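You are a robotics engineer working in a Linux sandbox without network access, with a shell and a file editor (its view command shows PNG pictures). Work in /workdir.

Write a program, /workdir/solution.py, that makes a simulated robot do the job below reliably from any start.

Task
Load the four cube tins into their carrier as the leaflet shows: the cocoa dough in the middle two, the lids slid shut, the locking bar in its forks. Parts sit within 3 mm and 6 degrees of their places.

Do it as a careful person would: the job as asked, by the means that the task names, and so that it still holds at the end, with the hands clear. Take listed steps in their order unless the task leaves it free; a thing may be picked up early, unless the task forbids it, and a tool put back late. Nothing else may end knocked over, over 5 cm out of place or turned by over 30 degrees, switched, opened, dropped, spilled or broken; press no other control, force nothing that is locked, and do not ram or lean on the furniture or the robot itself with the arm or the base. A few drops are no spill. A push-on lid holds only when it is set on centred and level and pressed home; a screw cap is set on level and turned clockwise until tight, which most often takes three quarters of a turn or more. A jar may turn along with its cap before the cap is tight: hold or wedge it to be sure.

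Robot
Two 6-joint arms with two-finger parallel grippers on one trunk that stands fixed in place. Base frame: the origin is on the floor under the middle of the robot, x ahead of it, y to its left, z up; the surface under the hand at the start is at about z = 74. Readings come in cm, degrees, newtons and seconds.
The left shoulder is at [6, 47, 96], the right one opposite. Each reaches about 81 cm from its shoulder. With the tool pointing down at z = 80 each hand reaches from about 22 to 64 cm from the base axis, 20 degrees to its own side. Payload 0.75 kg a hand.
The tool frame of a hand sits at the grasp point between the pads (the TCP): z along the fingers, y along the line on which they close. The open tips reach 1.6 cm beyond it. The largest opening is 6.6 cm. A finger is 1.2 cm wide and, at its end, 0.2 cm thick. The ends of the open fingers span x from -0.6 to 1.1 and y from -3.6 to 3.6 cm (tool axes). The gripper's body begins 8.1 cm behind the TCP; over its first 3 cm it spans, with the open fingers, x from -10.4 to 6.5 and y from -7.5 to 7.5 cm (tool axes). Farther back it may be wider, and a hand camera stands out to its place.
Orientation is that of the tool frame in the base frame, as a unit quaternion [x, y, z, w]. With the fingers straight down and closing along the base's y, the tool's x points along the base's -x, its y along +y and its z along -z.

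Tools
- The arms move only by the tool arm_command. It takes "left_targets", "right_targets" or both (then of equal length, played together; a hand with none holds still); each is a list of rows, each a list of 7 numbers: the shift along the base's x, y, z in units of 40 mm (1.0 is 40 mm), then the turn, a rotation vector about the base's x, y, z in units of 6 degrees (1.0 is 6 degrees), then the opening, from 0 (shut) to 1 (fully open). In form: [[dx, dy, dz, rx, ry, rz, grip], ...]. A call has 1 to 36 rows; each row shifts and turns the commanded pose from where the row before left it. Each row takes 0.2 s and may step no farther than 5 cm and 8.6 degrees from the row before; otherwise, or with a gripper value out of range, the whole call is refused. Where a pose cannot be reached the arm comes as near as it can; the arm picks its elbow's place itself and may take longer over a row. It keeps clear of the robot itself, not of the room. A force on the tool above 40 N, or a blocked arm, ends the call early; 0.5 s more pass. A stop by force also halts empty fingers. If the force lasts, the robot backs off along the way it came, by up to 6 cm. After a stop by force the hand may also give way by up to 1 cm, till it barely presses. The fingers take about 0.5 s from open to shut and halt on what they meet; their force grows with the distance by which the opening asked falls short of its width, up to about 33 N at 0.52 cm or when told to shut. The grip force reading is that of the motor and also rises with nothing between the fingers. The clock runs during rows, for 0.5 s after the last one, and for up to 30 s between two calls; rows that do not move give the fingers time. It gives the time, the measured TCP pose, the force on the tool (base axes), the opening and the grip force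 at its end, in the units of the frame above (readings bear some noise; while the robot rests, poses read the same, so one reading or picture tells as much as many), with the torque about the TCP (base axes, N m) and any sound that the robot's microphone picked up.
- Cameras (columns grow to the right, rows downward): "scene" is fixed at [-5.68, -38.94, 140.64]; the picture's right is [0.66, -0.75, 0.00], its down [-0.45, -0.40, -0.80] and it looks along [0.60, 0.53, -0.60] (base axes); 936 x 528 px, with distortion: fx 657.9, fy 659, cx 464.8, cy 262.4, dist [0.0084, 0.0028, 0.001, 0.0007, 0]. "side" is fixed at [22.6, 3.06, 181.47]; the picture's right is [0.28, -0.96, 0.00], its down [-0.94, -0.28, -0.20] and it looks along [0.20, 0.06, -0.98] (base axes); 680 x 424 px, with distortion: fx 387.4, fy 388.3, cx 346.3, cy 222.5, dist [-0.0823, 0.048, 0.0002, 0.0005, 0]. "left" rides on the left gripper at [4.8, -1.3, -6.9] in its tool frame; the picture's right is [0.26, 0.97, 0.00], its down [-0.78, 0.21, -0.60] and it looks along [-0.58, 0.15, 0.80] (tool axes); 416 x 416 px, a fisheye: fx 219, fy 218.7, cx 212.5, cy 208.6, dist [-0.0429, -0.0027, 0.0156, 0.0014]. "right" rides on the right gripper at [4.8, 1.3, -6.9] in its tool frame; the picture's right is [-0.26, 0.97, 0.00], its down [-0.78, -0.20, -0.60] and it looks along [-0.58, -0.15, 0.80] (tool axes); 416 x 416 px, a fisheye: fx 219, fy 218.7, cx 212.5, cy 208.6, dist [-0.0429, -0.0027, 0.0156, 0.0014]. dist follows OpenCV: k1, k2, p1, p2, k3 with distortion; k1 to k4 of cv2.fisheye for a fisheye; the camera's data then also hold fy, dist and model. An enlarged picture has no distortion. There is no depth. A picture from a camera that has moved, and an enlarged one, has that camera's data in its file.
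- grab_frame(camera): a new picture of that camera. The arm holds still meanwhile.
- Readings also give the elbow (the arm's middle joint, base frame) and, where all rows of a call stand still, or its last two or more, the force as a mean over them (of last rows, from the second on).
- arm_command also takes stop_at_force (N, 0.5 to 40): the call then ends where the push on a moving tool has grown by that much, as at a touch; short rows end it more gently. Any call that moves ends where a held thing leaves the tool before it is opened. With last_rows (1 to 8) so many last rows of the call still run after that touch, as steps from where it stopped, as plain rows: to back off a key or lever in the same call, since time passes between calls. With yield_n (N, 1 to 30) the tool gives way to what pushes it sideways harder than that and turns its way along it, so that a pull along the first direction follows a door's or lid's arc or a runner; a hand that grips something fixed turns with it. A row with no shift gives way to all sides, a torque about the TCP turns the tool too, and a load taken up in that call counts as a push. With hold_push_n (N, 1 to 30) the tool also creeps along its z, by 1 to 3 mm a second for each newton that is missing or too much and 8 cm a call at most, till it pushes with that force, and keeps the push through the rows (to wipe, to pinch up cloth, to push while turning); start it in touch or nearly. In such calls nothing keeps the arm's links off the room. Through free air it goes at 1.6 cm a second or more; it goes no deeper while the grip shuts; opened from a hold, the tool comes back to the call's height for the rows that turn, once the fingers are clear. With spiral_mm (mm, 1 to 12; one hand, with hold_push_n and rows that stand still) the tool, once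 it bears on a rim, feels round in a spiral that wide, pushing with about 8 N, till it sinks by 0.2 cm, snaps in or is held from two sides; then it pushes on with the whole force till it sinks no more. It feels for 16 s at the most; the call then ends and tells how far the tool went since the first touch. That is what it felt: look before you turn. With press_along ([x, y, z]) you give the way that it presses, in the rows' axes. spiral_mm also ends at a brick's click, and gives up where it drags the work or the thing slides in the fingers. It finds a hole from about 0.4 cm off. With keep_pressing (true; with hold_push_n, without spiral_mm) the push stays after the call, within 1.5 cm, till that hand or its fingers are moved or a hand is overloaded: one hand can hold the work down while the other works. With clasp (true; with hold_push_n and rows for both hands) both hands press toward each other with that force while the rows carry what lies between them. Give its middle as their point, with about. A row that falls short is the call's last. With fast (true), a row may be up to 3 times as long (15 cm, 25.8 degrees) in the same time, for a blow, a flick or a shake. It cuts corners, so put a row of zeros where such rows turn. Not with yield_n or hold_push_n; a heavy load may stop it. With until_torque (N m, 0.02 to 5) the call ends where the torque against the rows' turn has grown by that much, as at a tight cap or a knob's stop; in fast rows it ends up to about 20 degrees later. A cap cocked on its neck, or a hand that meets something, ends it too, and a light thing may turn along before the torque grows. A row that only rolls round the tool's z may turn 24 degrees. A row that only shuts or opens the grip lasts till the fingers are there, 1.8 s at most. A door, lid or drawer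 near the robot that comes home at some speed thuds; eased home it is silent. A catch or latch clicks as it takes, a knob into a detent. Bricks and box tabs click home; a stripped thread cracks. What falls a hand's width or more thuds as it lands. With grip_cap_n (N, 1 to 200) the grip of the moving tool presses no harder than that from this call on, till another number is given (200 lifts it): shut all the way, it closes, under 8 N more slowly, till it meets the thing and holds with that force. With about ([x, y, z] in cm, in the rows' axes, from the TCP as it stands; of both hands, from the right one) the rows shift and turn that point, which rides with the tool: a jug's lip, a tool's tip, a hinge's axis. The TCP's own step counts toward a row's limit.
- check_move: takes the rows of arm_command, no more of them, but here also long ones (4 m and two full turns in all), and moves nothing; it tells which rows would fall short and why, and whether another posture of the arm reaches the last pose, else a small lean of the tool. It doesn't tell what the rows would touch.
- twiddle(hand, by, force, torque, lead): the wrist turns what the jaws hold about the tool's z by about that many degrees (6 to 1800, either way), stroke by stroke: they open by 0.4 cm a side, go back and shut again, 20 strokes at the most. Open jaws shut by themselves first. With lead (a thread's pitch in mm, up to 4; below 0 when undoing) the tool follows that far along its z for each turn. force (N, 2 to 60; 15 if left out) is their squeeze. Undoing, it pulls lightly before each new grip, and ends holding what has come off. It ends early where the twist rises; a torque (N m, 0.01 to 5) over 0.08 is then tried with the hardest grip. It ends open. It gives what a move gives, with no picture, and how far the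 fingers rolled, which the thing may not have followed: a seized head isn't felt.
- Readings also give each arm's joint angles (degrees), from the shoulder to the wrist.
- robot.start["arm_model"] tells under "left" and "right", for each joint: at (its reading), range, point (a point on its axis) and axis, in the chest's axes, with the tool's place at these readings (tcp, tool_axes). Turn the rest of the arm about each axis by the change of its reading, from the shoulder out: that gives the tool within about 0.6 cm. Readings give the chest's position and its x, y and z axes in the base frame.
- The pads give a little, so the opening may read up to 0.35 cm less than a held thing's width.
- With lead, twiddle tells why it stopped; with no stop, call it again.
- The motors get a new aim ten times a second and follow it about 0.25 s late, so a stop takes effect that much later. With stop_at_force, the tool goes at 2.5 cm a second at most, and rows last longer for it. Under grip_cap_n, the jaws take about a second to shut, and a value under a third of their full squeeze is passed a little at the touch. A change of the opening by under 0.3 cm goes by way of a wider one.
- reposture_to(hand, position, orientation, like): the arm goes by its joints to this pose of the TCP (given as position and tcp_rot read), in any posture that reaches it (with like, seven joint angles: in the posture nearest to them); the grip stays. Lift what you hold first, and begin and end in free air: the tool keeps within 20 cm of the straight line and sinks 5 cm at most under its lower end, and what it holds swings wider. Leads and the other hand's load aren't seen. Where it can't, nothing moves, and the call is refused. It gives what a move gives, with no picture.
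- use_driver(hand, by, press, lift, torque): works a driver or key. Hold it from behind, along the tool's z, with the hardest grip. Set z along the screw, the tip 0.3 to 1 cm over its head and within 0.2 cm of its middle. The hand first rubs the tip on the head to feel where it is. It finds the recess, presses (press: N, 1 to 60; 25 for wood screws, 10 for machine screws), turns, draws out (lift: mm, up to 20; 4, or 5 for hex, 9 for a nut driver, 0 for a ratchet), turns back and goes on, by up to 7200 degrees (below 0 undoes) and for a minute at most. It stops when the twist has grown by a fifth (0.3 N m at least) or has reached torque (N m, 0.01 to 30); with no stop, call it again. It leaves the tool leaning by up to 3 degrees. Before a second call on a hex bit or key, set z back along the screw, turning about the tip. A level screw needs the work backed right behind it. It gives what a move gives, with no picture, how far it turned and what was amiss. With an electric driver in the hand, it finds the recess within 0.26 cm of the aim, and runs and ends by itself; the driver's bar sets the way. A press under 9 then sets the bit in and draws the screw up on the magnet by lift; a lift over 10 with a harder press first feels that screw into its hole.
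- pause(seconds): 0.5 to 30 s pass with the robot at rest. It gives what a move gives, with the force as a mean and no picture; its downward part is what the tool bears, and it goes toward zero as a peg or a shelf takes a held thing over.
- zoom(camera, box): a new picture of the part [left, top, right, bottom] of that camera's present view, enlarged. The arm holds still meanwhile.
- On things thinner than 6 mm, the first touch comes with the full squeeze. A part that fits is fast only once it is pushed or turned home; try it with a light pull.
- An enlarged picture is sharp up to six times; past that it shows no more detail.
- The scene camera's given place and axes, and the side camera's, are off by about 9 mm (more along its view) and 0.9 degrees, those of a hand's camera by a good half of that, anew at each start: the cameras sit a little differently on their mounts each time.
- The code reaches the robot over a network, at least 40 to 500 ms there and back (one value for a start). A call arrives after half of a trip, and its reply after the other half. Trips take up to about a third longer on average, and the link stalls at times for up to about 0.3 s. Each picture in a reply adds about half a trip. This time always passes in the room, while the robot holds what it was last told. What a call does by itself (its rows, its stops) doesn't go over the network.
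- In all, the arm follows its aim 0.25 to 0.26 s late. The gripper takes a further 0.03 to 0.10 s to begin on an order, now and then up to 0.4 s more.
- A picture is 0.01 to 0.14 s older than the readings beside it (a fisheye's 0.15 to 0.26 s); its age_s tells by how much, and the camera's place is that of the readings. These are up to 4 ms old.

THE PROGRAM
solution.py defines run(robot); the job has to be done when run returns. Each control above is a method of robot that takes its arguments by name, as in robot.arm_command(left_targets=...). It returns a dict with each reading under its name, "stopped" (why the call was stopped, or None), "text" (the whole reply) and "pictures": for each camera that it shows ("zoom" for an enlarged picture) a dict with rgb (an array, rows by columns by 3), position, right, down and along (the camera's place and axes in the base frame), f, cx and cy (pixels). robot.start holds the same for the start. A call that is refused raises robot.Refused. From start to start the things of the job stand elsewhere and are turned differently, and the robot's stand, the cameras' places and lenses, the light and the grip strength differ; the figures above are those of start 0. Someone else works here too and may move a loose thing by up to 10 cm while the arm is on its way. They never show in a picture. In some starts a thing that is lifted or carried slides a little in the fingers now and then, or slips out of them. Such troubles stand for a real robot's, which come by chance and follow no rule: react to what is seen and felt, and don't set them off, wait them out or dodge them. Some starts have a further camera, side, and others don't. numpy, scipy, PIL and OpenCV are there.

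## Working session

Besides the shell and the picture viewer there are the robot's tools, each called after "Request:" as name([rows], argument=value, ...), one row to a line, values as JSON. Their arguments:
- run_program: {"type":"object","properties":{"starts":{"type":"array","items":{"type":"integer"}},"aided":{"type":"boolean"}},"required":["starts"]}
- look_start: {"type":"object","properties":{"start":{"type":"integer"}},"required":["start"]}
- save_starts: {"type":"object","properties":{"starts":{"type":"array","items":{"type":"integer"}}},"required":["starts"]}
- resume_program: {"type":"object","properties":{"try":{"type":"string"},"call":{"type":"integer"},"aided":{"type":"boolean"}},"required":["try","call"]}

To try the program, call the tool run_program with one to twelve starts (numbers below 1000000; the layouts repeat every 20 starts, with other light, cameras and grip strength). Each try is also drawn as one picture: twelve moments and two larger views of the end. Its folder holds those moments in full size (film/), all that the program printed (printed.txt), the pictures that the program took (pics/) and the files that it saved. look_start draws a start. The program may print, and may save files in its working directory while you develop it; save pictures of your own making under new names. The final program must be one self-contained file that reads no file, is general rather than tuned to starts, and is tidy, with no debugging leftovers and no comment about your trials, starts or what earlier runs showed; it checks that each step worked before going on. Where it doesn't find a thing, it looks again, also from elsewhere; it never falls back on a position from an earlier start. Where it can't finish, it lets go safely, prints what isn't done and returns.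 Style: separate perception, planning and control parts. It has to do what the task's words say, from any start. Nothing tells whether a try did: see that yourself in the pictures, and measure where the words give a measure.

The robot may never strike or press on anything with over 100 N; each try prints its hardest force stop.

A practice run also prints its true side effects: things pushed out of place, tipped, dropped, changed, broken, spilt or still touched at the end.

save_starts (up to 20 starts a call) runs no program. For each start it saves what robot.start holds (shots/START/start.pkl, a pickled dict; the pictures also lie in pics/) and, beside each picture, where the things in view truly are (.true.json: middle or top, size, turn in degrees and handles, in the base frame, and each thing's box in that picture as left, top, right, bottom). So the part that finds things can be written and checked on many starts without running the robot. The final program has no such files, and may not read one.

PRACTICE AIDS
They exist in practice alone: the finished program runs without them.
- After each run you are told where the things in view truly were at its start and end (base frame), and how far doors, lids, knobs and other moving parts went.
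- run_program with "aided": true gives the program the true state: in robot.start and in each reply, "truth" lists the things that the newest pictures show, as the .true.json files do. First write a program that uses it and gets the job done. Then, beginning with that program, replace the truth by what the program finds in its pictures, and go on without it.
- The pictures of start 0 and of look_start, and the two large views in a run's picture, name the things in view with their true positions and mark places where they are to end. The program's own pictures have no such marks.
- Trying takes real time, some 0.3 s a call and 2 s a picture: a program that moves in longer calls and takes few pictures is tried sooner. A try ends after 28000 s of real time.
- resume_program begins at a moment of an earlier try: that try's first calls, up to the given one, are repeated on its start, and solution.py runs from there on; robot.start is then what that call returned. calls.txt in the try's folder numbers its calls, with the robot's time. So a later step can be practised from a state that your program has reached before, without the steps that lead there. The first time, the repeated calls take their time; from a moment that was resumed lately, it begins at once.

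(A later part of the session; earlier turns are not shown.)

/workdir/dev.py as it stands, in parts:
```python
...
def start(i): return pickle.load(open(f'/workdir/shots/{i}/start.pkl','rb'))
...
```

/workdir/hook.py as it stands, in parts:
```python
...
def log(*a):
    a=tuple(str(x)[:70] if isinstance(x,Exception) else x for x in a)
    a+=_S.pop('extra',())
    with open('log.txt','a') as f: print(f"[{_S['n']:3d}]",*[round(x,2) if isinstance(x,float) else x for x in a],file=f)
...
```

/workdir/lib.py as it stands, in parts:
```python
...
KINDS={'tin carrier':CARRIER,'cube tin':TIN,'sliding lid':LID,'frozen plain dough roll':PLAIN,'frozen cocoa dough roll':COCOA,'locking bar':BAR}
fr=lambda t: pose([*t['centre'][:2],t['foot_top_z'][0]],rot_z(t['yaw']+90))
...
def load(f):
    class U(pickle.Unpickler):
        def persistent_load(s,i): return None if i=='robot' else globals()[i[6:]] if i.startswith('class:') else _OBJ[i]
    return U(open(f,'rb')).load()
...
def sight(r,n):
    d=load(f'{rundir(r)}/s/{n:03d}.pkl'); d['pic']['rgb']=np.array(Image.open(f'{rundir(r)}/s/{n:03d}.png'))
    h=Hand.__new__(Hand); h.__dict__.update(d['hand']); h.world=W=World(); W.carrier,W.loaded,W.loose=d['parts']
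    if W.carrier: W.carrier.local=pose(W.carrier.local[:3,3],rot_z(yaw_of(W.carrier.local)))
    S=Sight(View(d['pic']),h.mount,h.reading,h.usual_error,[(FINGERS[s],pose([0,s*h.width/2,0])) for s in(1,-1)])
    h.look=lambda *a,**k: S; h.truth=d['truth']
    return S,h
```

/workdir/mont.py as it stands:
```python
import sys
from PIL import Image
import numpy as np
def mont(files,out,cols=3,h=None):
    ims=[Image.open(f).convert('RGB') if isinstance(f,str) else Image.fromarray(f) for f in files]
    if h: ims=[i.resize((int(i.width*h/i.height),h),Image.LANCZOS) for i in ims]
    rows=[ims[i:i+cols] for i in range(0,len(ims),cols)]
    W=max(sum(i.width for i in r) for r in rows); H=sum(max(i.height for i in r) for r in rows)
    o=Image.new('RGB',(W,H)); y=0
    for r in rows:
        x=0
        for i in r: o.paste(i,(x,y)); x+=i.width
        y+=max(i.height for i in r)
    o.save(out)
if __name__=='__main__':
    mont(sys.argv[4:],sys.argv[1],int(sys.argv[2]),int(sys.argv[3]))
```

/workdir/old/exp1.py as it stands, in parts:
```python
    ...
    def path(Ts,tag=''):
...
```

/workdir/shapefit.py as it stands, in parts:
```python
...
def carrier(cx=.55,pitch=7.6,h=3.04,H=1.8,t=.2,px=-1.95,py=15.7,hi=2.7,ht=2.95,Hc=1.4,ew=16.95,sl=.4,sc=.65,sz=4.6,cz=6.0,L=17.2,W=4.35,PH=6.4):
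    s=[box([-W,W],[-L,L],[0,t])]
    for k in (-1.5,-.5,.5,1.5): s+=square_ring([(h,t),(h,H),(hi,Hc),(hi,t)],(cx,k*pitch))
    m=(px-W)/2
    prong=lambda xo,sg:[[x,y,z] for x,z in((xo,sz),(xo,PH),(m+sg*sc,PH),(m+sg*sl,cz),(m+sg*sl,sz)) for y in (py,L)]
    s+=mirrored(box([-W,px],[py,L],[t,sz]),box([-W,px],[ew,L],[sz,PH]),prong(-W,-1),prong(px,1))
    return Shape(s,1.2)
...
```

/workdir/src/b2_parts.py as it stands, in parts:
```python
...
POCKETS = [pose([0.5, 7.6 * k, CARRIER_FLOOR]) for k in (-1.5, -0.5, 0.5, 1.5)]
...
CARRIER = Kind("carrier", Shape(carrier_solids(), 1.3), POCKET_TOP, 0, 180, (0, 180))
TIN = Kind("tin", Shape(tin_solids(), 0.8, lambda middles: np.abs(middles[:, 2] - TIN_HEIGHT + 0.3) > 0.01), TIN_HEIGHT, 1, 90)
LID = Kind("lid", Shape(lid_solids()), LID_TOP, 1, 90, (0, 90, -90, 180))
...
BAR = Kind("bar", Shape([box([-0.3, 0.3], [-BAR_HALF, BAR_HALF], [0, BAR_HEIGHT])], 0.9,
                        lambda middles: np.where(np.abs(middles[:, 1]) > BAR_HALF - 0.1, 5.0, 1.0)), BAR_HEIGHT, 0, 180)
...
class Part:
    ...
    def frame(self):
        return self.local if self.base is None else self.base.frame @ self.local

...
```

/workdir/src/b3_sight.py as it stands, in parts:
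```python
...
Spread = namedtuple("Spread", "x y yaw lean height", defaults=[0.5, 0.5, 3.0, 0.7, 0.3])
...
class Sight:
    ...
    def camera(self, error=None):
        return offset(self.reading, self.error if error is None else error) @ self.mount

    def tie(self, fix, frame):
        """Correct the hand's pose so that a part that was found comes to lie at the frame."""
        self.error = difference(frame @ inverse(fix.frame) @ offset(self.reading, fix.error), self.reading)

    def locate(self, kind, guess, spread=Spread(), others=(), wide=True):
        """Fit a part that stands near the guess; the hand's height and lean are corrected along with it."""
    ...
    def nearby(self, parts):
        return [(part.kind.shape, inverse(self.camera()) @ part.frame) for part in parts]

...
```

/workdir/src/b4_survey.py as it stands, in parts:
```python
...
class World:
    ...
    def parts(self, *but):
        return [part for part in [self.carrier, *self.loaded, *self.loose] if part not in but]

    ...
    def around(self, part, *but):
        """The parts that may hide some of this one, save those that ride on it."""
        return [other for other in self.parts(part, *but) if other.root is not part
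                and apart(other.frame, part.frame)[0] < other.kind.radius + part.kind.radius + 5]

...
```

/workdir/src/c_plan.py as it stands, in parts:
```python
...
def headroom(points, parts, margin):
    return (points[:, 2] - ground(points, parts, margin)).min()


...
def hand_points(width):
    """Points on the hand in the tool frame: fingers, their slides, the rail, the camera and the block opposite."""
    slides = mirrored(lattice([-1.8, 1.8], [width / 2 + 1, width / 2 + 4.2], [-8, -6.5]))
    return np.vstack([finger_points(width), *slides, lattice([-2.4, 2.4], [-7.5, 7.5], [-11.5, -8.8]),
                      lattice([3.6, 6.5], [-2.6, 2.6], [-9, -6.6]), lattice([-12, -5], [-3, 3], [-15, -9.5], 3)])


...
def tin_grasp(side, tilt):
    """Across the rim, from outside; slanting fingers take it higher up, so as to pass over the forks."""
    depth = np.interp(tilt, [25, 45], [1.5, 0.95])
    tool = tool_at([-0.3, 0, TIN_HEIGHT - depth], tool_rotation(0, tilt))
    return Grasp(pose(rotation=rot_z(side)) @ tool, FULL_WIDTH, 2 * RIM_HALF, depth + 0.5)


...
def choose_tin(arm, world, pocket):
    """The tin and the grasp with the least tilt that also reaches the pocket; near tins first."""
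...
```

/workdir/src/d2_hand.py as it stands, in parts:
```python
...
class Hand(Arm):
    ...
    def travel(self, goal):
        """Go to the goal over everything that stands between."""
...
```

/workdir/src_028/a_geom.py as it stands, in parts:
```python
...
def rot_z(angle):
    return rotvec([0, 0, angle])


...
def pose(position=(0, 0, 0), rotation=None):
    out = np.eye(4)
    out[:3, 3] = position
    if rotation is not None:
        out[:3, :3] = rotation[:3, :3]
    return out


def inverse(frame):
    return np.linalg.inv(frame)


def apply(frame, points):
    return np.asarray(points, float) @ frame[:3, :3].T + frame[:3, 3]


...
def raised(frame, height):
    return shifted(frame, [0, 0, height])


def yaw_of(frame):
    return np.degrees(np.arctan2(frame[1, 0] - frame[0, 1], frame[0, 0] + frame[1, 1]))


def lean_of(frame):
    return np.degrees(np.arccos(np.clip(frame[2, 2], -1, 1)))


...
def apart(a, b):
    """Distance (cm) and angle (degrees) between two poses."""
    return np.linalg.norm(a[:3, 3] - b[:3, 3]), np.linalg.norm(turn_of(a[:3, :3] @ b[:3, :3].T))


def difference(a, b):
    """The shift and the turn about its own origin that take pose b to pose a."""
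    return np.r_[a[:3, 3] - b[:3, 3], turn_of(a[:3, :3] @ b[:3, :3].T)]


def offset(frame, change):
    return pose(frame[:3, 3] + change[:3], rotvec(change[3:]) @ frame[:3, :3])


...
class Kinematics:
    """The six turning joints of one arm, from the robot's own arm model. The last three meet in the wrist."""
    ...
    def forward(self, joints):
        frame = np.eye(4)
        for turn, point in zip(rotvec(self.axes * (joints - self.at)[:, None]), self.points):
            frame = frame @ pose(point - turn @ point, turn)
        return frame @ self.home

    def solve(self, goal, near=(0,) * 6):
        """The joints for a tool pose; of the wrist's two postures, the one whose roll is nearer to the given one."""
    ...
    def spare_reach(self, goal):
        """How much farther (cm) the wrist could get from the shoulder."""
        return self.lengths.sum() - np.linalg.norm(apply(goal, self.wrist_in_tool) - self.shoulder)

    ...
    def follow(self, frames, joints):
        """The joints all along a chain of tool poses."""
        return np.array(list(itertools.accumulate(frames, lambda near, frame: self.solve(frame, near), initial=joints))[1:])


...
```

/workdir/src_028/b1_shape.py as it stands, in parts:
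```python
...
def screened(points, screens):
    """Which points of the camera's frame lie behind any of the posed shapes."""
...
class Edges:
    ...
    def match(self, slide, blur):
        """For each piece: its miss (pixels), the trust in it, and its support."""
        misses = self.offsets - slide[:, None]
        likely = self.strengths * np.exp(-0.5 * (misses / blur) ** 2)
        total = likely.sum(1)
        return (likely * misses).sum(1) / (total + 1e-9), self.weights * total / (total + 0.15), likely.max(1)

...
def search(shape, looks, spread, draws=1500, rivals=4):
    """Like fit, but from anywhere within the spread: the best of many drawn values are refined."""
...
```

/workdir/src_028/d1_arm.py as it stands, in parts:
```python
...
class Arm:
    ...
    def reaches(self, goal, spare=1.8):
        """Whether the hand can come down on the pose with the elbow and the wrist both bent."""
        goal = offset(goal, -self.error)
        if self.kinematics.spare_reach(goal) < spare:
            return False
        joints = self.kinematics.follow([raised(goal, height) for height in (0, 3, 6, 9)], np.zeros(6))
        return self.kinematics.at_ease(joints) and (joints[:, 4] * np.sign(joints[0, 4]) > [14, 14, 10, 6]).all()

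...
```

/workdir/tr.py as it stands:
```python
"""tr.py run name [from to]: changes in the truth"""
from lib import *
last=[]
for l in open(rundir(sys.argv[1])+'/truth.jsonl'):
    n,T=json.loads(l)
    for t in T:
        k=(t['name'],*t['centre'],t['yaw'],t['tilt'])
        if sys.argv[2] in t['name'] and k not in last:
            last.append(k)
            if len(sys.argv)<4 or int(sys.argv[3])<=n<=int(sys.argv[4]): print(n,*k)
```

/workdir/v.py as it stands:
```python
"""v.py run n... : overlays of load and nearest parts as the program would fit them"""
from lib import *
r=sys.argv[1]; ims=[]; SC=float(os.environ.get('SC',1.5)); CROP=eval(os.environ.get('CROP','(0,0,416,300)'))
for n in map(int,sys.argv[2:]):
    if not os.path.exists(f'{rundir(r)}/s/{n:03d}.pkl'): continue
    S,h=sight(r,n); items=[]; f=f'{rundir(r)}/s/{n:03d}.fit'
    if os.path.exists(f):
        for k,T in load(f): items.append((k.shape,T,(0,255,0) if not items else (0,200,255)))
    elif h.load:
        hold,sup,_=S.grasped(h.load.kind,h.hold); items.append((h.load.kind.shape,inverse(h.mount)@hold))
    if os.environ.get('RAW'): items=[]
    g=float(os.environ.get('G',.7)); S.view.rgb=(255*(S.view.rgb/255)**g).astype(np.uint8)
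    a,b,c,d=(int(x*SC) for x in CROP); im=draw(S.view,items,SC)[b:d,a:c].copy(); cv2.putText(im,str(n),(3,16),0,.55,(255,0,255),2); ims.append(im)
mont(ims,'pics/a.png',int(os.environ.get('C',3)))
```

```bash
cd /workdir; cat > sb <<'EOF'
#!/usr/bin/env python3
"""sb runprefix: setbacks per start"""
import sys,glob,re
for d in sorted(glob.glob('/workdir/runs/'+sys.argv[1]+'*'),key=lambda d:int(d.split('start')[-1])):
    out=[]; step=''
    for l in open(d+'/log.txt'):
        m=re.match(r'\[ *(\d+)\] (.*)',l)
        if not m: continue
        n,t=m[1],m[2]
        if t.startswith('== ') and 'end' not in t: step=t[3:].split(' t ')[0].replace('load_','').replace(' ','')
        if re.search(r'SETBACK|EXC|SOUND|missing \[.+\]|== end|NOT DONE|LOST',t): out.append(f"{n} {step}: "+re.sub(r' +',' ',t.replace('SETBACK ','').replace('the ','').replace('survey ',''))[:200])
    print(d.split('_')[-1],' | '.join(out))
EOF
chmod +x sb; ./sb 031
```

```text
start5 46 tin0: left hand did not get where it was sent | 50 tin0: EXC [('withdraw', 1544), ('move', 1166)] Setback('left hand did not get where it was sent')
start6 41 tin0: tin is not where it was | 68 tin0: tin is not where it was | 95 tin0: tin is not where it was | 122 tin0: tin is not where it was | 146 tin0: missing ['bar'] | 146 tin0: == end 382.0 651
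start7 585 roll2: left arm was stopped: stopped in row 1 (left hand): held thing | 589 roll2: cocoa roll slipped out of fingers | 951 lock: == end 1455.5 1685
start8 19 fetch_bar: bar is not where it was | 44 fetch_bar: bar is not where it was | 69 fetch_bar: bar is not where it was | 95 fetch_bar: bar is not where it was | 121 fetch_bar: bar is not where it was | 174 fetch_bar: left hand does not come down true on bar | 199 fetch_bar: bar is not where it was | 205 fetch_bar: == end 639.1 810
start9 595 lock: == end 973.3 1210
start10 482 tin0: no tin can be brought to its pocket | 505 tin0: missing ['bar'] | 505 tin0: == end 801.0 951
start11 1636 fetch_bar: left arm was stopped: stopped in row 7 (left hand): held thing | 1640 fetch_bar: bar slipped out of fingers | 2025 fetch_bar: left arm was stopped: stopped in row 17 (left hand): held thin | 2029 fetch_bar: bar slipped out of fingers | 2138 fetch_bar: left arm was stopped: stopped in row 7 (left hand): held thing | 2142 fetch_bar: bar slipped out of fingers | 2166 fetch_bar: bar is not where it was | 2352 fetch_bar: left arm was stopped: stopped in row 8 (left hand): held thing | 2356 fetch_bar: bar slipped out of fingers | 2469 fetch_bar: bar slipped out of fingers | 2470 fetch_bar: EXC [('withdraw', 1544), ('move', 1162), ('_play', 1146)] Setback('right arm was stopped: stopped in row 1 (left hand): held thing left tool; commanded pose is now measured one')
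start12 580 lock: == end 943.4 1229
start13 33 fetch_bar: left arm was stopped: stopped in row 5 (left hand): force on t | 37 fetch_bar: left arm is too short for a move | 57 fetch_bar: missing ['plain roll', 'bar'] | 57 fetch_bar: == end 155.4 289
start14 36 tin0: no tin can be brought to its pocket | 59 tin0: no tin can be brought to its pocket | 82 tin0: no tin can be brought to its pocket | 105 tin0: missing ['bar'] | 105 tin0: == end 298.0 473
start15 39 tin0: tin is not where it was | 636 lock: == end 1226.0 1446
start16 107 tin3: tin is not where it was | 197 roll1: left arm was stopped: stopped in row 9 (left hand): held thing | 201 roll1: cocoa roll slipped out of fingers | 595 lock: == end 1125.5 1409
```

```bash
cd /workdir && ./lg 031_start5 28 50 1 | cut -c1-190; sed -n '44,50p' runs/031_start5/calls.txt; ./lg 031_start6 35 44 1| cut -c1-190; ./lg 031_start8 16 19 1;  ./lg 031_start8 143 174 1 | cut -c1-190; python3 tr.py 031_start11 bar 1625 1660; python3 tr.py 031_start7 cocoa 580 610;  python3 tr.py 031_start16 cocoa 190 225; SC=1.2 C=4 CROP="(0,0,416,330)" python3 v.py 031_start6 39 41 66 68; cp pics/a.png pics/b.png;  SC=1.2 C=4 CROP="(0,0,416,330)" python3 v.py 031_start8 19 44 146 148; python3 mont.py pics/a.png 1 0 pics/b.png pics/a.png
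```

```text
031_start5
[29] l bar {68.1 12.1 -1.1 sh .67 de [-.21 .70 -.15] } .66 tip [.54 .05 1.25]
[33] l bar {68.1 12.1 -1.0 sh .07 de [-.19 .56 .02] } .68 tip [.09 .12 1.25]
[35] l grip .0 -> .54
[37] HOLD bar dtip [-.07 .10 .36] turn [1.55 -6.97 .73] .53
[42] l grip 2.54 -> 2.53
[44] l bar {35.8 22.0 2.3 sh .69 de [.60 -.22 1.66] } .75 tip [.36 .05 6.32]
[44] == load_tin 0 t 123.1 real 265
[45] l grip 6.6 -> 6.6
[46] SETBACK the left hand did not get where it was sent
[49] r grip 6.6 -> 6.59
[50] EXC [('withdraw', 1544), ('move', 1166)] Setback('the left hand did not get where it was sent')
44 123.4 s grab_frame
45 126.1 s arm_command
46 130.7 s arm_command
47 131.9 s arm_command
48 134.2 s arm_command
49 135.4 s arm_command
50 137.7 s arm_command
031_start6
[36] l grip 2.51 -> 2.5
[38] l bar {54.8 43.0 -4.1 sh .75 de [-.28 .22 -1.08] } .64 tip [-.07 -.20 5.31]
[38] == load_tin 0 t 100.6 real 249
[39] l grip 6.6 -> 6.61
[41] SETBACK the tin is not where it was
[42] r grip 7.42 -> 6.62
031_start8
[16] survey missing []
[16] == fetch_bar t 35.1 real 175
[16] BAR 35 32 [52.00 22.00] .0
[17] l grip 2.6 -> 2.59
[19] SETBACK the bar is not where it was
031_start8
[143] survey missing []
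[143] == fetch_bar t 459.0 real 684
[143] BAR 30 30 [52.00 22.00] .0
[144] l grip 2.6 -> 2.6
[146] l bar {69.1 13.3 .2 sh .14 de [-.52 .66 .07] } .63 tip [-.46 .28 3.48]
[148] l bar {69.9 13.3 1.0 sh .59 de [-.34 -.31 -.02] } .65 tip [-.71 -.16 3.95]
[150] l bar {69.9 13.3 .8 sh .55 de [-.37 -.21 -.19] } .64 tip [.01 -.09 3.07]
[152] l bar {70.1 13.3 .5 sh .71 de [-.21 -.24 .07] } .62 tip [-.12 -.00 1.83]
[156] l bar {70.0 13.3 .4 sh .10 de [-.25 .12 .21] } .64 tip [.12 .07 1.73]
[160] l bar {70.0 13.3 .5 sh .70 de [-.28 -.28 -.00] } .66 tip [.01 -.04 1.79]
[164] l bar {70.0 13.3 .5 sh .11 de [-.30 .07 .23] } .61 tip [.19 -.01 1.68]
[168] l bar {70.1 13.3 .5 sh .68 de [-.27 -.02 .23] } .60 tip [.03 .02 1.81]
[172] l bar {69.8 13.3 -1.2 sh .56 de [-.48 1.44 .06] } .61 tip [.31 .03 1.55]
[174] SETBACK the left hand does not come down true on the bar
1635 locking bar 61.1 35.9 76.1 -67.0 2
1640 locking bar 61.3 36.0 74.8 -67.0 0
584 frozen cocoa dough roll 40.1 8.5 76.4 47.0 0
196 frozen cocoa dough roll 43.1 10.9 78.2 -1.0 1
201 frozen cocoa dough roll 44.9 11.0 76.6 -3.0 7
```

View /workdir/pics/a.png

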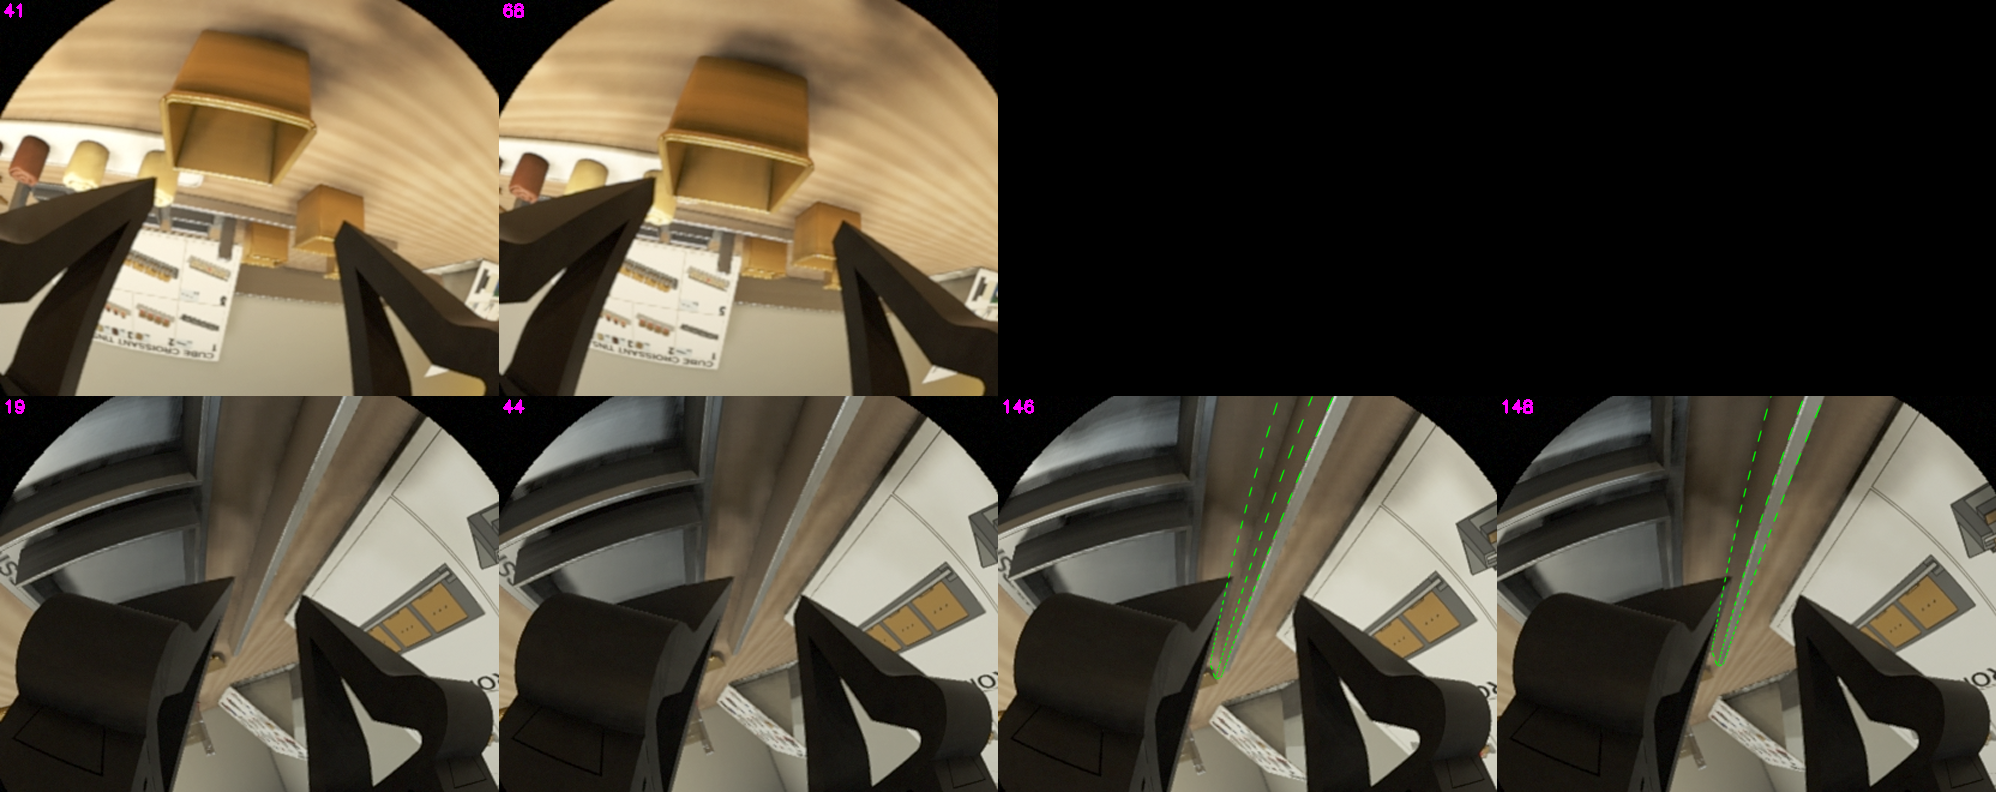

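```bash
cd /workdir && cat > t31.py <<'EOF'
from lib import *
from multiprocessing import Pool
def one(r):
    out=[]
    ns=sorted(int(os.path.basename(f)[:-4]) for f in glob.glob(f'runs/{r}/s/*.pkl'))
    last={}
    for n in ns[:330]:
        S,h=sight(r,n); W=h.world
        if h.side in last and np.dot(apart(last[h.side],h.reading),[1,.3])<2.5: continue
        last[h.side]=h.reading
        if W.carrier is None:
            W=sight(r,[m for m in ns if m>16][0])[1].world; 
            h2=[sight(r,m)[1] for m in ns if m>16 and load(f'runs/{r}/s/{m:03d}.pkl')['hand']['side']==h.side][:1]
            if not h2: continue
            S.error=h2[0].usual_error
        if h.load: S.screens.append((h.load.kind.shape,inverse(h.mount)@h.hold))
        cands=[p for p in [W.carrier]+W.loose if p.kind in(CARRIER,TIN,LID) and p is not h.load]
        p=min(cands,key=lambda p:np.linalg.norm(p.frame[:2,3]-h.reading[:2,3])-(p.kind is CARRIER)*(12 if h.reading[2,3]<90 else 40))
        f=max((W.locate(S,p,Spread(s,s,3,l,.6),h.load) for s,l in((.5,2.5),(1.5,2.5))),key=lambda f:f.support)
        T=[t for t in h.truth if KINDS.get(t['name']) is p.kind]
        if f.support<.6 or not T or f.shown<.15: continue
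        t=min(T,key=lambda t:np.hypot(*(t['centre'][:2]-f.frame[:2,3]))); F=fr(t)
        F=F@pose(rotation=rot_z(90*round((yaw_of(f.frame)-yaw_of(F))/90)))
        if apart(F,f.frame)[0]>3: continue
        S.tie(f,F); out.append(dict(n=n,side=h.side,q=h.joints,reading=h.reading,e=S.error,kind=p.kind.name,sh=f.shown,lead=h.lead,load=h.load and h.load.kind.name))
    pickle.dump(out,open(f'err_{r}.pkl','wb')); return len(out)
print(Pool(2).map(one,[f'031_start{i}' for i in (9,12,15,16)]))
EOF
time OMP_NUM_THREADS=1 OPENBLAS_NUM_THREADS=1 python3 t31.py
```

```text
[125, 118, 126, 129]
real	2m23.590s
user	4m33.273s
sys	0m2.323s
```

```bash
cd /workdir && cat > t32.py <<'EOF'
from lib import *
def jac(K,q):
    f=K.forward(q); return np.stack([difference(K.forward(q+.1*e),f)/.1 for e in np.eye(6)],1)
for i in (9,12,15,16):
    D=pickle.load(open(f'err_031_start{i}.pkl','rb')); st=start(i)
    for side in('left',):
        K=Kinematics(st['arm_model'][side],pose(st['chest position'],np.array(st['chest axes']).T))
        d=[x for x in D if x['side']==side]; E=np.array([x['e'] for x in d]); sig=np.array([.2,.2,.15,.5,.5,.6])
        print(i,side,len(d),'sd',E.std(0),'max',np.abs(E-E[:5].mean(0)).max(0))
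        for name in('joints','joints+tool','j+t+base','j+t+b+sag','all+lead'):
            A=[];
            for x in d:
                J=jac(K,x['q']); R=x['reading'][:3,:3]; cols=[J]; pr=[1.5]*6
                if name!='joints': cols.append(np.kron(np.eye(2),R)); pr+=[.2]*3+[1.]*3
                if name not in('joints','joints+tool'): cols.append(np.eye(6)); pr+=[.5]*6
                if name in('j+t+b+sag','all+lead'): cols.append(J*J[2]); pr+=[2]*6
                if name=='all+lead': cols.append(J*x['lead']); pr+=[.5]*6
                A.append(np.hstack(cols)/sig[:,None])
            A=np.vstack(A); b=(E/sig).ravel(); w=np.ones(len(b))
            for _ in range(5):
                p=np.linalg.solve((A.T*w)@A+np.diag(1/np.square(pr)),(A.T*w)@b); res=b-A@p; w=1/(1+(res/2)**2)
            res=res.reshape(-1,6)*sig
            print('  ',name,'mad',1.5*np.median(np.abs(res),0),'p97',np.percentile(np.abs(res),97,0))
            if name in('joints+tool','all+lead'): print('      ',p[:12] if name[0]=='j' else p[18:])
EOF
python3 t32.py
```

```text
9 left 101 sd [ 0.12  0.15  0.13  0.41  0.53  0.57] max [ 0.58  0.51  0.81  2.47  1.80  2.23]
   joints mad [ 0.11  0.13  0.10  0.33  0.32  0.47] p97 [ 0.31  0.27  0.33  0.66  1.51  0.71]
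   joints+tool mad [ 0.10  0.09  0.09  0.26  0.33  0.54] p97 [ 0.34  0.24  0.36  0.67  1.26  0.78]
       [-0.47  0.01 -0.03  1.29  0.34 -0.52 -0.14  0.10 -0.17  0.27  0.03  0.23]
   j+t+base mad [ 0.08  0.09  0.08  0.23  0.29  0.53] p97 [ 0.33  0.23  0.35  0.64  1.29  0.85]
   j+t+b+sag mad [ 0.08  0.09  0.08  0.23  0.29  0.52] p97 [ 0.32  0.23  0.35  0.63  1.31  0.84]
   all+lead mad [ 0.08  0.09  0.08  0.23  0.30  0.55] p97 [ 0.33  0.23  0.33  0.65  1.31  0.92]
       [-0.00 -0.33  0.82  0.29 -0.61 -0.00  0.01  0.00 -0.04  0.00 -0.04 -0.08]
12 left 99 sd [ 0.23  0.24  0.17  0.62  0.64  0.61] max [ 1.34  0.86  0.90  1.67  2.61  1.91]
   joints mad [ 0.10  0.11  0.14  0.31  0.40  0.35] p97 [ 0.48  0.56  0.50  0.70  1.11  1.29]
   joints+tool mad [ 0.09  0.14  0.11  0.25  0.34  0.34] p97 [ 0.49  0.51  0.45  0.73  0.94  1.24]
       [ 0.70 -0.09  0.42 -1.57 -1.01 -2.17 -0.05 -0.08 -0.28 -0.05 -0.43  0.96]
   j+t+base mad [ 0.06  0.08  0.09  0.24  0.32  0.31] p97 [ 0.48  0.39  0.37  0.76  0.98  1.17]
   j+t+b+sag mad [ 0.06  0.08  0.10  0.23  0.38  0.33] p97 [ 0.42  0.43  0.37  0.70  0.98  1.19]
   all+lead mad [ 0.05  0.08  0.09  0.24  0.35  0.31] p97 [ 0.42  0.42  0.38  0.71  1.01  1.24]
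       [-0.00 -0.72  1.31  0.48  0.24  0.00  0.00 -0.02 -0.05 -0.01 -0.08 -0.04]
15 left 102 sd [ 0.20  0.36  0.17  1.26  0.97  0.56] max [ 0.75  1.00  0.63  3.17  4.22  1.75]
   joints mad [ 0.25  0.30  0.11  0.27  0.57  0.36] p97 [ 0.59  0.55  0.31  0.82  1.29  0.74]
   joints+tool mad [ 0.13  0.19  0.11  0.31  0.27  0.25] p97 [ 0.43  0.57  0.31  0.72  1.04  0.65]
       [-0.75  0.65 -1.02  0.95  2.48 -4.01 -0.40 -0.02 -0.07  0.15  0.45  1.78]
   j+t+base mad [ 0.10  0.10  0.07  0.31  0.25  0.24] p97 [ 0.33  0.28  0.32  0.71  1.00  0.61]
   j+t+b+sag mad [ 0.10  0.10  0.07  0.30  0.27  0.25] p97 [ 0.32  0.28  0.30  0.74  0.95  0.61]
   all+lead mad [ 0.10  0.10  0.06  0.29  0.29  0.24] p97 [ 0.32  0.29  0.29  0.73  0.95  0.55]
       [ 0.00 -0.10  0.61  1.09 -1.15 -0.00  0.02 -0.00 -0.02 -0.02 -0.01  0.04]
16 left 102 sd [ 0.18  0.14  0.22  0.40  0.69  0.34] max [ 0.85  0.44  0.90  1.45  2.78  0.87]
   joints mad [ 0.11  0.12  0.11  0.35  0.34  0.32] p97 [ 0.44  0.30  0.62  0.71  1.87  0.76]
   joints+tool mad [ 0.13  0.13  0.10  0.33  0.43  0.28] p97 [ 0.44  0.27  0.59  0.82  1.90  0.71]
       [ 0.19 -0.11  0.04 -0.26 -0.19 -0.21  0.01  0.00 -0.09  0.33 -0.15  0.09]
   j+t+base mad [ 0.11  0.10  0.09  0.32  0.36  0.27] p97 [ 0.43  0.24  0.59  0.69  1.90  0.70]
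   j+t+b+sag mad [ 0.11  0.10  0.10  0.31  0.37  0.28] p97 [ 0.43  0.25  0.58  0.67  1.92  0.70]
   all+lead mad [ 0.12  0.10  0.11  0.31  0.39  0.28] p97 [ 0.44  0.24  0.60  0.70  1.91  0.64]
       [ 0.00 -0.40  0.46  1.14 -0.24  0.00  0.02 -0.01 -0.07 -0.06 -0.09 -0.07]
```

```bash
cd /workdir && cat > t33.py <<'EOF'
from lib import *
def jac(K,q):
    f=K.forward(q); return np.stack([difference(K.forward(q+.1*e),f)/.1 for e in np.eye(6)],1)
sig=np.array([.2,.2,.15,.4,.4,.4])
for side in('left','right'):
  for i in (9,12,15,16):
    D=pickle.load(open(f'err_031_start{i}.pkl','rb')); st=start(i)
    K=Kinematics(st['arm_model'][side],pose(st['chest position'],np.array(st['chest axes']).T))
    d=[x for x in D if x['side']==side]; E=np.array([x['e'] for x in d])
    A=np.array([np.hstack([jac(K,x['q']),np.kron(np.eye(2),x['reading'][:3,:3]),np.eye(6)[:,[0,1,2,5]]]) for x in d]); pr=[.6,.6,.6,1.5,2,3]+[.2]*3+[.5]*3+[.7,.7,.15,.5]
    sv=[k for k,x in enumerate(d) if x['n']<17]; car=[k for k,x in enumerate(d) if x['kind']=='carrier']
    ex=[max(car,key=lambda k:d[k]['reading'][0,2]),max(car,key=lambda k:abs(d[k]['reading'][0,1]))]
    print(i,side,len(sv),'const p95',np.percentile(np.abs(E-E[sv].mean(0)),95,0))
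    for nm,tr in(('survey',sv),('+2',sv+ex),('all',list(range(len(d))))):
        a=(A[tr]/sig[:,None]).reshape(-1,A.shape[2]); b=(E[tr]/sig).ravel(); p=np.linalg.solve(a.T@a+np.diag(1/np.square(pr)),a.T@b)
        print('   %12s p95'%nm,np.percentile(np.abs(E-A@p),95,0),p[3:9] if nm=='all' else '')
EOF
python3 t33.py
```

```text
9 left 5 const p95 [ 0.31  0.32  0.47  0.78  1.18  1.59]
         survey p95 [ 0.54  0.33  0.48  0.59  1.12  1.21] 
             +2 p95 [ 0.54  0.41  0.38  0.94  0.98  1.04] 
            all p95 [ 0.20  0.18  0.29  0.69  1.15  0.66] [ 1.41  0.29  0.09 -0.14  0.03 -0.14]
12 left 5 const p95 [ 0.72  0.53  0.53  1.33  1.55  1.13]
         survey p95 [ 0.72  0.27  0.51  0.74  1.31  0.83] 
             +2 p95 [ 0.37  0.37  0.44  0.87  1.10  0.98] 
            all p95 [ 0.32  0.32  0.33  0.64  0.93  0.81] [-1.53 -1.10 -3.21 -0.22  0.03 -0.16]
15 left 5 const p95 [ 0.43  0.62  0.46  2.90  2.48  1.60]
         survey p95 [ 0.53  0.22  0.42  0.69  1.01  0.75] 
             +2 p95 [ 0.53  0.22  0.32  0.64  0.90  0.59] 
            all p95 [ 0.30  0.23  0.29  0.67  0.91  0.55] [ 0.98  2.30 -5.17 -0.12  0.02 -0.17]
16 left 5 const p95 [ 0.45  0.27  0.60  0.82  1.65  0.72]
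         survey p95 [ 0.45  0.23  0.60  0.70  1.63  0.66] 
             +2 p95 [ 0.39  0.26  0.56  0.75  1.53  0.66] 
            all p95 [ 0.38  0.24  0.51  0.69  1.80  0.61] [-0.31 -0.09 -0.40 -0.03  0.02 -0.09]
9 right 2 const p95 [ 1.06  0.68  0.91  1.00  2.92  2.40]
         survey p95 [ 1.20  0.46  0.54  1.32  1.31  2.57] 
             +2 p95 [ 0.55  0.31  0.26  0.51  1.03  0.89] 
            all p95 [ 0.65  0.27  0.20  0.49  0.63  0.86] [-3.36  0.94 -0.63 -0.12  0.14 -0.26]
12 right 2 const p95 [ 0.93  0.89  0.84  1.89  2.04  1.82]
         survey p95 [ 0.77  0.40  0.42  2.28  1.55  1.14] 
             +2 p95 [ 0.36  0.24  0.19  0.69  0.84  0.62] 
            all p95 [ 0.28  0.20  0.13  0.49  0.72  0.63] [-3.76  1.37  0.72 -0.08  0.02 -0.31]
15 right 2 const p95 [ 0.93  0.41  1.02  1.77  2.32  1.98]
         survey p95 [ 0.43  0.29  0.41  1.78  1.56  1.04] 
             +2 p95 [ 0.25  0.25  0.23  0.91  0.67  1.07] 
            all p95 [ 0.27  0.30  0.22  0.82  0.57  0.72] [-4.31 -0.43  2.28 -0.12 -0.00 -0.14]
16 right 2 const p95 [ 0.37  0.42  0.42  1.24  0.95  1.94]
         survey p95 [ 0.55  0.45  0.43  0.91  1.07  1.04] 
             +2 p95 [ 0.42  0.57  0.33  1.01  0.88  0.93] 
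            all p95 [ 0.41  0.51  0.31  0.71  0.67  1.13] [ 0.82  0.44 -1.55 -0.00 -0.07 -0.23]
```

```bash
cd /workdir && cat > t34.py <<'EOF'
from lib import *
job=load('runs/031_start5/state44.pkl')[1]; h=job.left; W=job.world
tin,g=choose_tin(h,W,W.carrier.frame@POCKETS[0]); goal=raised(tin.frame@g.tool,g.depth+3)
print(h.joints,tin.frame[:3,3],yaw_of(tin.frame),180-lean_of(goal))
h.width=6.6
def mv(*goals,**k):
    print(h.kinematics.follow([offset(x,-h.error) for x in goals],h.joints)[::2],np.array([x[:3,3] for x in goals])[::4])
h.move=mv; h.travel(goal)
for r,n in(('031_start14',36),('031_start10',482)):
    job=load(f'runs/{r}/state{n}.pkl')[1]; h=job.left; W=job.world; P=W.carrier.frame@POCKETS[0]
    print(r,P[:3,3],h.error,h.usual_error,[(t,round(float(h.kinematics.spare_reach(offset(P@tin_grasp(0,t).tool,-h.error))),1),bool(h.reaches(P@tin_grasp(0,t).tool))) for t in range(42,67,3)])
    for tin in W.loose:
        if tin.kind is TIN:
            s=-90*round(yaw_of(tin.frame)/90)
            print('  ',tin.frame[:2,3],[(t,int(h.reaches(tin.frame@tin_grasp(s,t).tool)),round(float(headroom(apply(tin.frame@tin_grasp(s,t).tool,hand_points(6.6)),W.parts(tin),.15)),1)) for t in (48,51,54,57,60)])
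EOF
python3 t34.py; ls runs/031_start5/film; python3 -c "
from PIL import Image
i=Image.open('runs/031_start5/film.png'); print(i.size); i.crop((0,i.size[1]*0.55,i.size[0],i.size[1])).save('pics/a.png')"
```

```text
[ 32.00  18.80 120.67  28.57  31.94 -79.11] [ 41.04  40.92  74.00] 5.221427730247648 39.00000000000003
[[ 32.00  14.14 119.51  24.77  37.14 -74.50]
 [ 29.93  12.44 124.05  31.61  27.97 -69.57]
 [ 27.86  10.74 128.59  38.45  18.79 -64.63]
 [ 25.79   9.04 133.13  45.26   9.62 -59.67]
 [ 23.72   7.34 137.67  50.57   0.44 -53.21]
 [ 21.65   5.64 142.21  59.11  -8.74 -49.98]
 [ 19.58   3.94 146.75  65.92 -17.92 -45.01]] [[ 36.20  22.17  85.23]
 [ 39.04  25.01  85.20]
 [ 41.03  31.48  85.21]
 [ 40.08  40.84  85.23]]
031_start14 [ 63.82   6.26  74.36] [-0.00  0.00  0.33  2.44 -1.97 -3.27] [-0.00  0.00  0.67  2.53 -2.14 -3.27] [(42, -0.1, False), (45, 0.4, False), (48, 0.9, False), (51, 1.3, False), (54, 1.7, False), (57, 2.0, False), (60, 2.3, False), (63, 2.5, False), (66, 2.7, False)]
   [ 58.27  40.24] [(48, 1, 4.1), (51, 1, 4.1), (54, 1, 4.1), (57, 1, 3.8), (60, 1, 3.3)]
   [ 47.32  54.64] [(48, 1, 4.1), (51, 1, 4.1), (54, 1, 4.1), (57, 1, 3.8), (60, 1, 3.3)]
   [ 40.62  39.93] [(48, 1, 4.1), (51, 1, 4.1), (54, 1, 3.7), (57, 1, 3.3), (60, 1, 3.3)]
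   [ 59.56  52.49] [(48, 0, 1.1), (51, 0, 0.6), (54, 1, 0.1), (57, 1, -0.4), (60, 1, -0.8)]
031_start10 [ 62.24   6.18  74.36] [ 0.00 -0.00  0.37 -1.23 -1.78 -1.23] [ 0.00 -0.00  0.50 -0.36 -0.29 -1.23] [(42, -0.0, False), (45, 0.5, False), (48, 0.9, False), (51, 1.4, False), (54, 1.7, False), (57, 2.1, False), (60, 2.3, False), (63, 2.6, False), (66, 2.7, False)]
   [ 70.02  50.01] [(48, 0, 4.0), (51, 0, 3.1), (54, 0, 2.7), (57, 0, 2.3), (60, 1, 1.9)]
   [ 63.49  41.06] [(48, 0, 4.1), (51, 0, 4.1), (54, 0, 4.1), (57, 1, -0.3), (60, 1, -0.9)]
   [ 47.84  38.79] [(48, 1, 0.0), (51, 1, -0.5), (54, 1, -1.0), (57, 1, -1.6), (60, 1, -2.1)]
   [ 39.29  37.97] [(48, 1, 4.1), (51, 1, 4.1), (54, 1, 4.1), (57, 1, 3.8), (60, 1, 3.3)]
00_0s.png
01_14s.png
02_23s.png
03_36s.png
04_69s.png
05_83s.png
06_88s.png
07_100s.png
08_105s.png
09_121s.png
10_131s.png
11_138s.png
(1280, 1000)
```

View /workdir/pics/a.png

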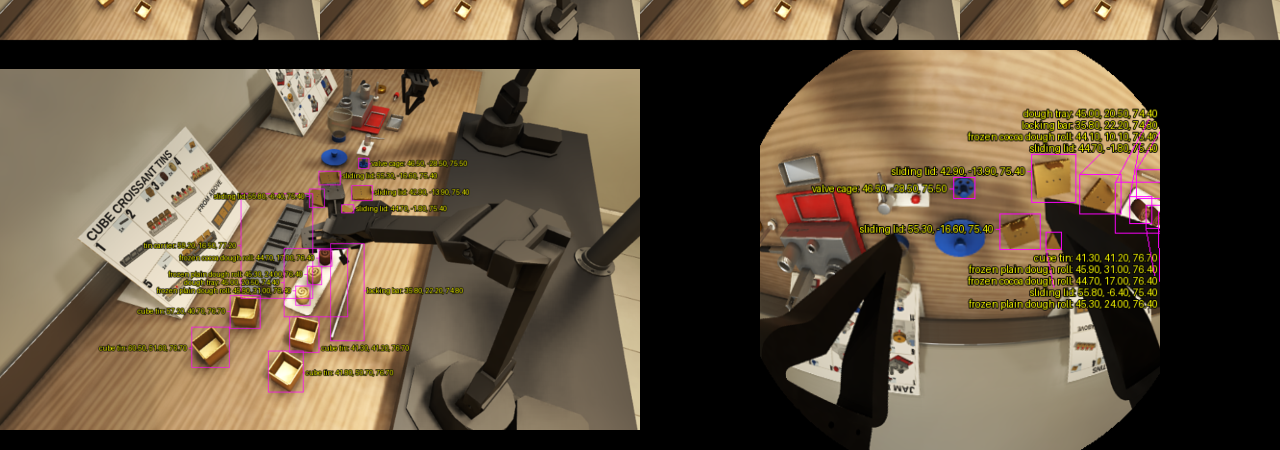

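```bash
cd /workdir && cat > t34.py <<'EOF'
from lib import *
for n in (19,44,156,160):
    S,h=sight('031_start8',n); W=h.world; bar=[p for p in W.loose if p.kind is BAR][0]
    f=W.locate(S,bar,Spread(y=.03)); T=inverse(S.camera(f.error))@f.frame
    P=apply(T,BAR.shape.middles)
    print(n,f.support,f.shown,bar.frame[:2,3],f.frame[:2,3],h.usual_error,[screened(P,[s]).mean().round(2) for s in S.screens+S.nearby(W.around(bar))],apply(inverse(W.carrier.frame),S.camera()[:3,3]))
EOF
python3 t34.py; grep -h CONFIRM runs/031_start7/log.txt | grep roll | cut -c1-120 | head -30; for s in 9 12 15 16; do grep -c 'CONFIRM.*roll' runs/031_start$s/log.txt; done; grep -h 'CONFIRM bar' runs/031*/log.txt
```

```text
19 0.4401088378881325 0.6837606837606838 [ 68.88  13.24] [ 69.77  13.25] [-0.00  0.00  0.43  1.94 -0.09  0.49] [np.float64(0.0), np.float64(0.0), np.float64(0.0), np.float64(0.0), np.float64(0.0)] [ 2.81  5.26  8.00]
44 0.35489821151222856 0.6837606837606838 [ 68.84  13.29] [ 69.55  13.30] [-0.00  0.00  0.42  1.96  0.18  0.49] [np.float64(0.0), np.float64(0.0), np.float64(0.0), np.float64(0.0), np.float64(0.0)] [ 2.77  5.16  7.89]
156 0.6009598047839964 0.6666666666666666 [ 70.05  13.27] [ 70.01  13.27] [-0.00  0.00  0.41  1.97  0.21  0.33] [np.float64(0.0), np.float64(0.03), np.float64(0.0), np.float64(0.0)] [ 4.04  4.76  6.07]
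160 0.6559482569990815 0.7008547008547008 [ 70.01  13.27] [ 70.04  13.27] [-0.00  0.00  0.41  1.97  0.21  0.33] [np.float64(0.0), np.float64(0.01), np.float64(0.0), np.float64(0.0)] [ 4.03  4.72  6.13]
[182] CONFIRM plain roll [ 0.53 -0.55 -0.00 -0.00  0.00 -0.00] 0.71 true [ 0.69 -0.61 -0.40] 0
[189] CONFIRM plain roll [ 0.32 -0.39 -0.00  0.00 -0.00 -0.00] 0.54 true [ 0.69 -0.61 -0.40] 0
[206] CONFIRM plain roll [ 0.22 -0.23  0.01  0.00 -0.00  0.00] 0.46 true [ 0.49 -0.51 -0.40] 2
[211] CONFIRM plain roll [-0.17 -0.07 -0.00 -0.00 -0.00 -0.00] 0.51 true [ 0.40 -0.30 -0.30] 3
[235] CONFIRM plain roll [ 0.07 -0.06  0.00  0.00  0.00  0.00] 0.0 true [ 0.50 -0.31 -0.40] 1
[237] CONFIRM plain roll [ 0.24 -0.49  0.00  0.00  0.00  0.00] 0.79 true [ 0.29 -0.51 -0.40] 0
[246] CONFIRM plain roll [-0.33 -0.13  0.00 -0.00 -0.00  0.00] 0.57 true [ 0.39 -0.51 -0.40] 0
[272] CONFIRM plain roll [ 0.26 -0.04  0.01  0.00  0.00  0.00] 0.55 true [ 0.59 -0.41 -0.40] 0
[293] CONFIRM plain roll [ 0.16 -0.01  0.01  0.00 -0.00  0.00] 0.53 true [ 0.40 -0.21 -0.40] 1
[297] CONFIRM plain roll [-0.31  0.09 -0.01 -0.00 -0.00 -0.00] 0.57 true [ 0.40 -0.21 -0.40] 1
[322] CONFIRM plain roll [-0.20  0.10 -0.00 -0.00 -0.00 -0.00] 0.57 true [ 0.50 -0.21 -0.40] 0
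[349] CONFIRM plain roll [ 0.51 -0.31 -0.00 -0.00  0.00  0.00] 0.76 true [ 0.49 -0.32 -0.40] 0
[358] CONFIRM plain roll [ 0.28 -0.07  0.01  0.00  0.00  0.00] 0.56 true [ 0.59 -0.42 -0.40] 0
[376] CONFIRM plain roll [ 0.09 -0.05  0.01  0.00 -0.00  0.00] 0.56 true [ 0.39 -0.31 -0.40] 0
[383] CONFIRM plain roll [ 0.07 -0.08  0.00  0.00 -0.00  0.00] 0.52 true [ 0.39 -0.31 -0.40] 0
[386] CONFIRM plain roll [-0.00 -0.05  0.00  0.00 -0.00  0.00] 0.53 true [ 0.39 -0.31 -0.40] 1
[388] CONFIRM plain roll [ 0.26 -0.31  0.00  0.00  0.00  0.00] 0.78 true [ 0.29 -0.31 -0.40] 0
[397] CONFIRM plain roll [-0.05 -0.02  0.00  0.00 -0.00  0.00] 0.53 true [ 0.29 -0.31 -0.40] 0
[442] CONFIRM cocoa roll [-0.04  0.21 -0.00 -0.00  0.00 -0.00] 0.69 true [-0.10  0.10 -0.40] 0
[449] CONFIRM cocoa roll [-0.42  0.81 -0.01 -0.00 -0.00 -0.00] 0.45 true [-0.10  0.10 -0.40] 0
[475] CONFIRM cocoa roll [-0.15 -0.35 -0.00  0.00 -0.00  0.00] 0.65 true [ 0.09 -0.50 -0.40] 0
[501] CONFIRM cocoa roll [ 0.07 -0.06 -0.01  0.00  0.00 -0.00] 0.59 true [ 0.29 -0.31 -0.40] 0
[503] CONFIRM cocoa roll [ 0.17 -0.13  0.00  0.00  0.00 -0.00] 0.66 true [ 0.29 -0.21 -0.40] 0
[512] CONFIRM cocoa roll [ 0.08 -0.09 -0.00  0.00  0.00  0.00] 0.59 true [ 0.30 -0.21 -0.40] 0
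[520] CONFIRM cocoa roll [ 0.06 -0.04 -0.01  0.00  0.00 -0.00] 0.58 true [ 0.30 -0.21 -0.40] 0
[522] CONFIRM cocoa roll [ 0.21 -0.15  0.00 -0.00 -0.00 -0.00] 0.7 true [ 0.29 -0.21 -0.40] 0
[531] CONFIRM cocoa roll [ 0.15 -0.10 -0.01  0.00  0.00  0.00] 0.54 true [ 0.29 -0.31 -0.40] 0
[539] CONFIRM cocoa roll [ 0.10 -0.05 -0.01 -0.00  0.00 -0.00] 0.59 true [ 0.20 -0.20 -0.40] 1
[542] CONFIRM cocoa roll [-0.02  0.07 -0.01  0.00 -0.00 -0.00] 0.58 true [ 0.30 -0.21 -0.40] 2
[544] CONFIRM cocoa roll [ 0.16 -0.15 -0.00 -0.00 -0.00 -0.00] 0.71 true [ 0.29 -0.21 -0.40] 0
15
14
15
4
[574] CONFIRM bar [ 0.06 -0.00 -0.15 -0.03 -0.00  0.09] 0.8
[630] CONFIRM bar [-0.01 -0.00  0.01 -0.14 -0.00  0.15] 0.78
[588] CONFIRM bar [ 0.04  0.01 -0.21  0.01  0.01  0.02] 0.74
[945] CONFIRM bar [ 0.07 -0.00 -0.13 -0.00 -0.00  0.03] 0.81
[588] CONFIRM bar [ 0.03  0.16 -0.04 -0.22  0.15  0.37] 0.79
```

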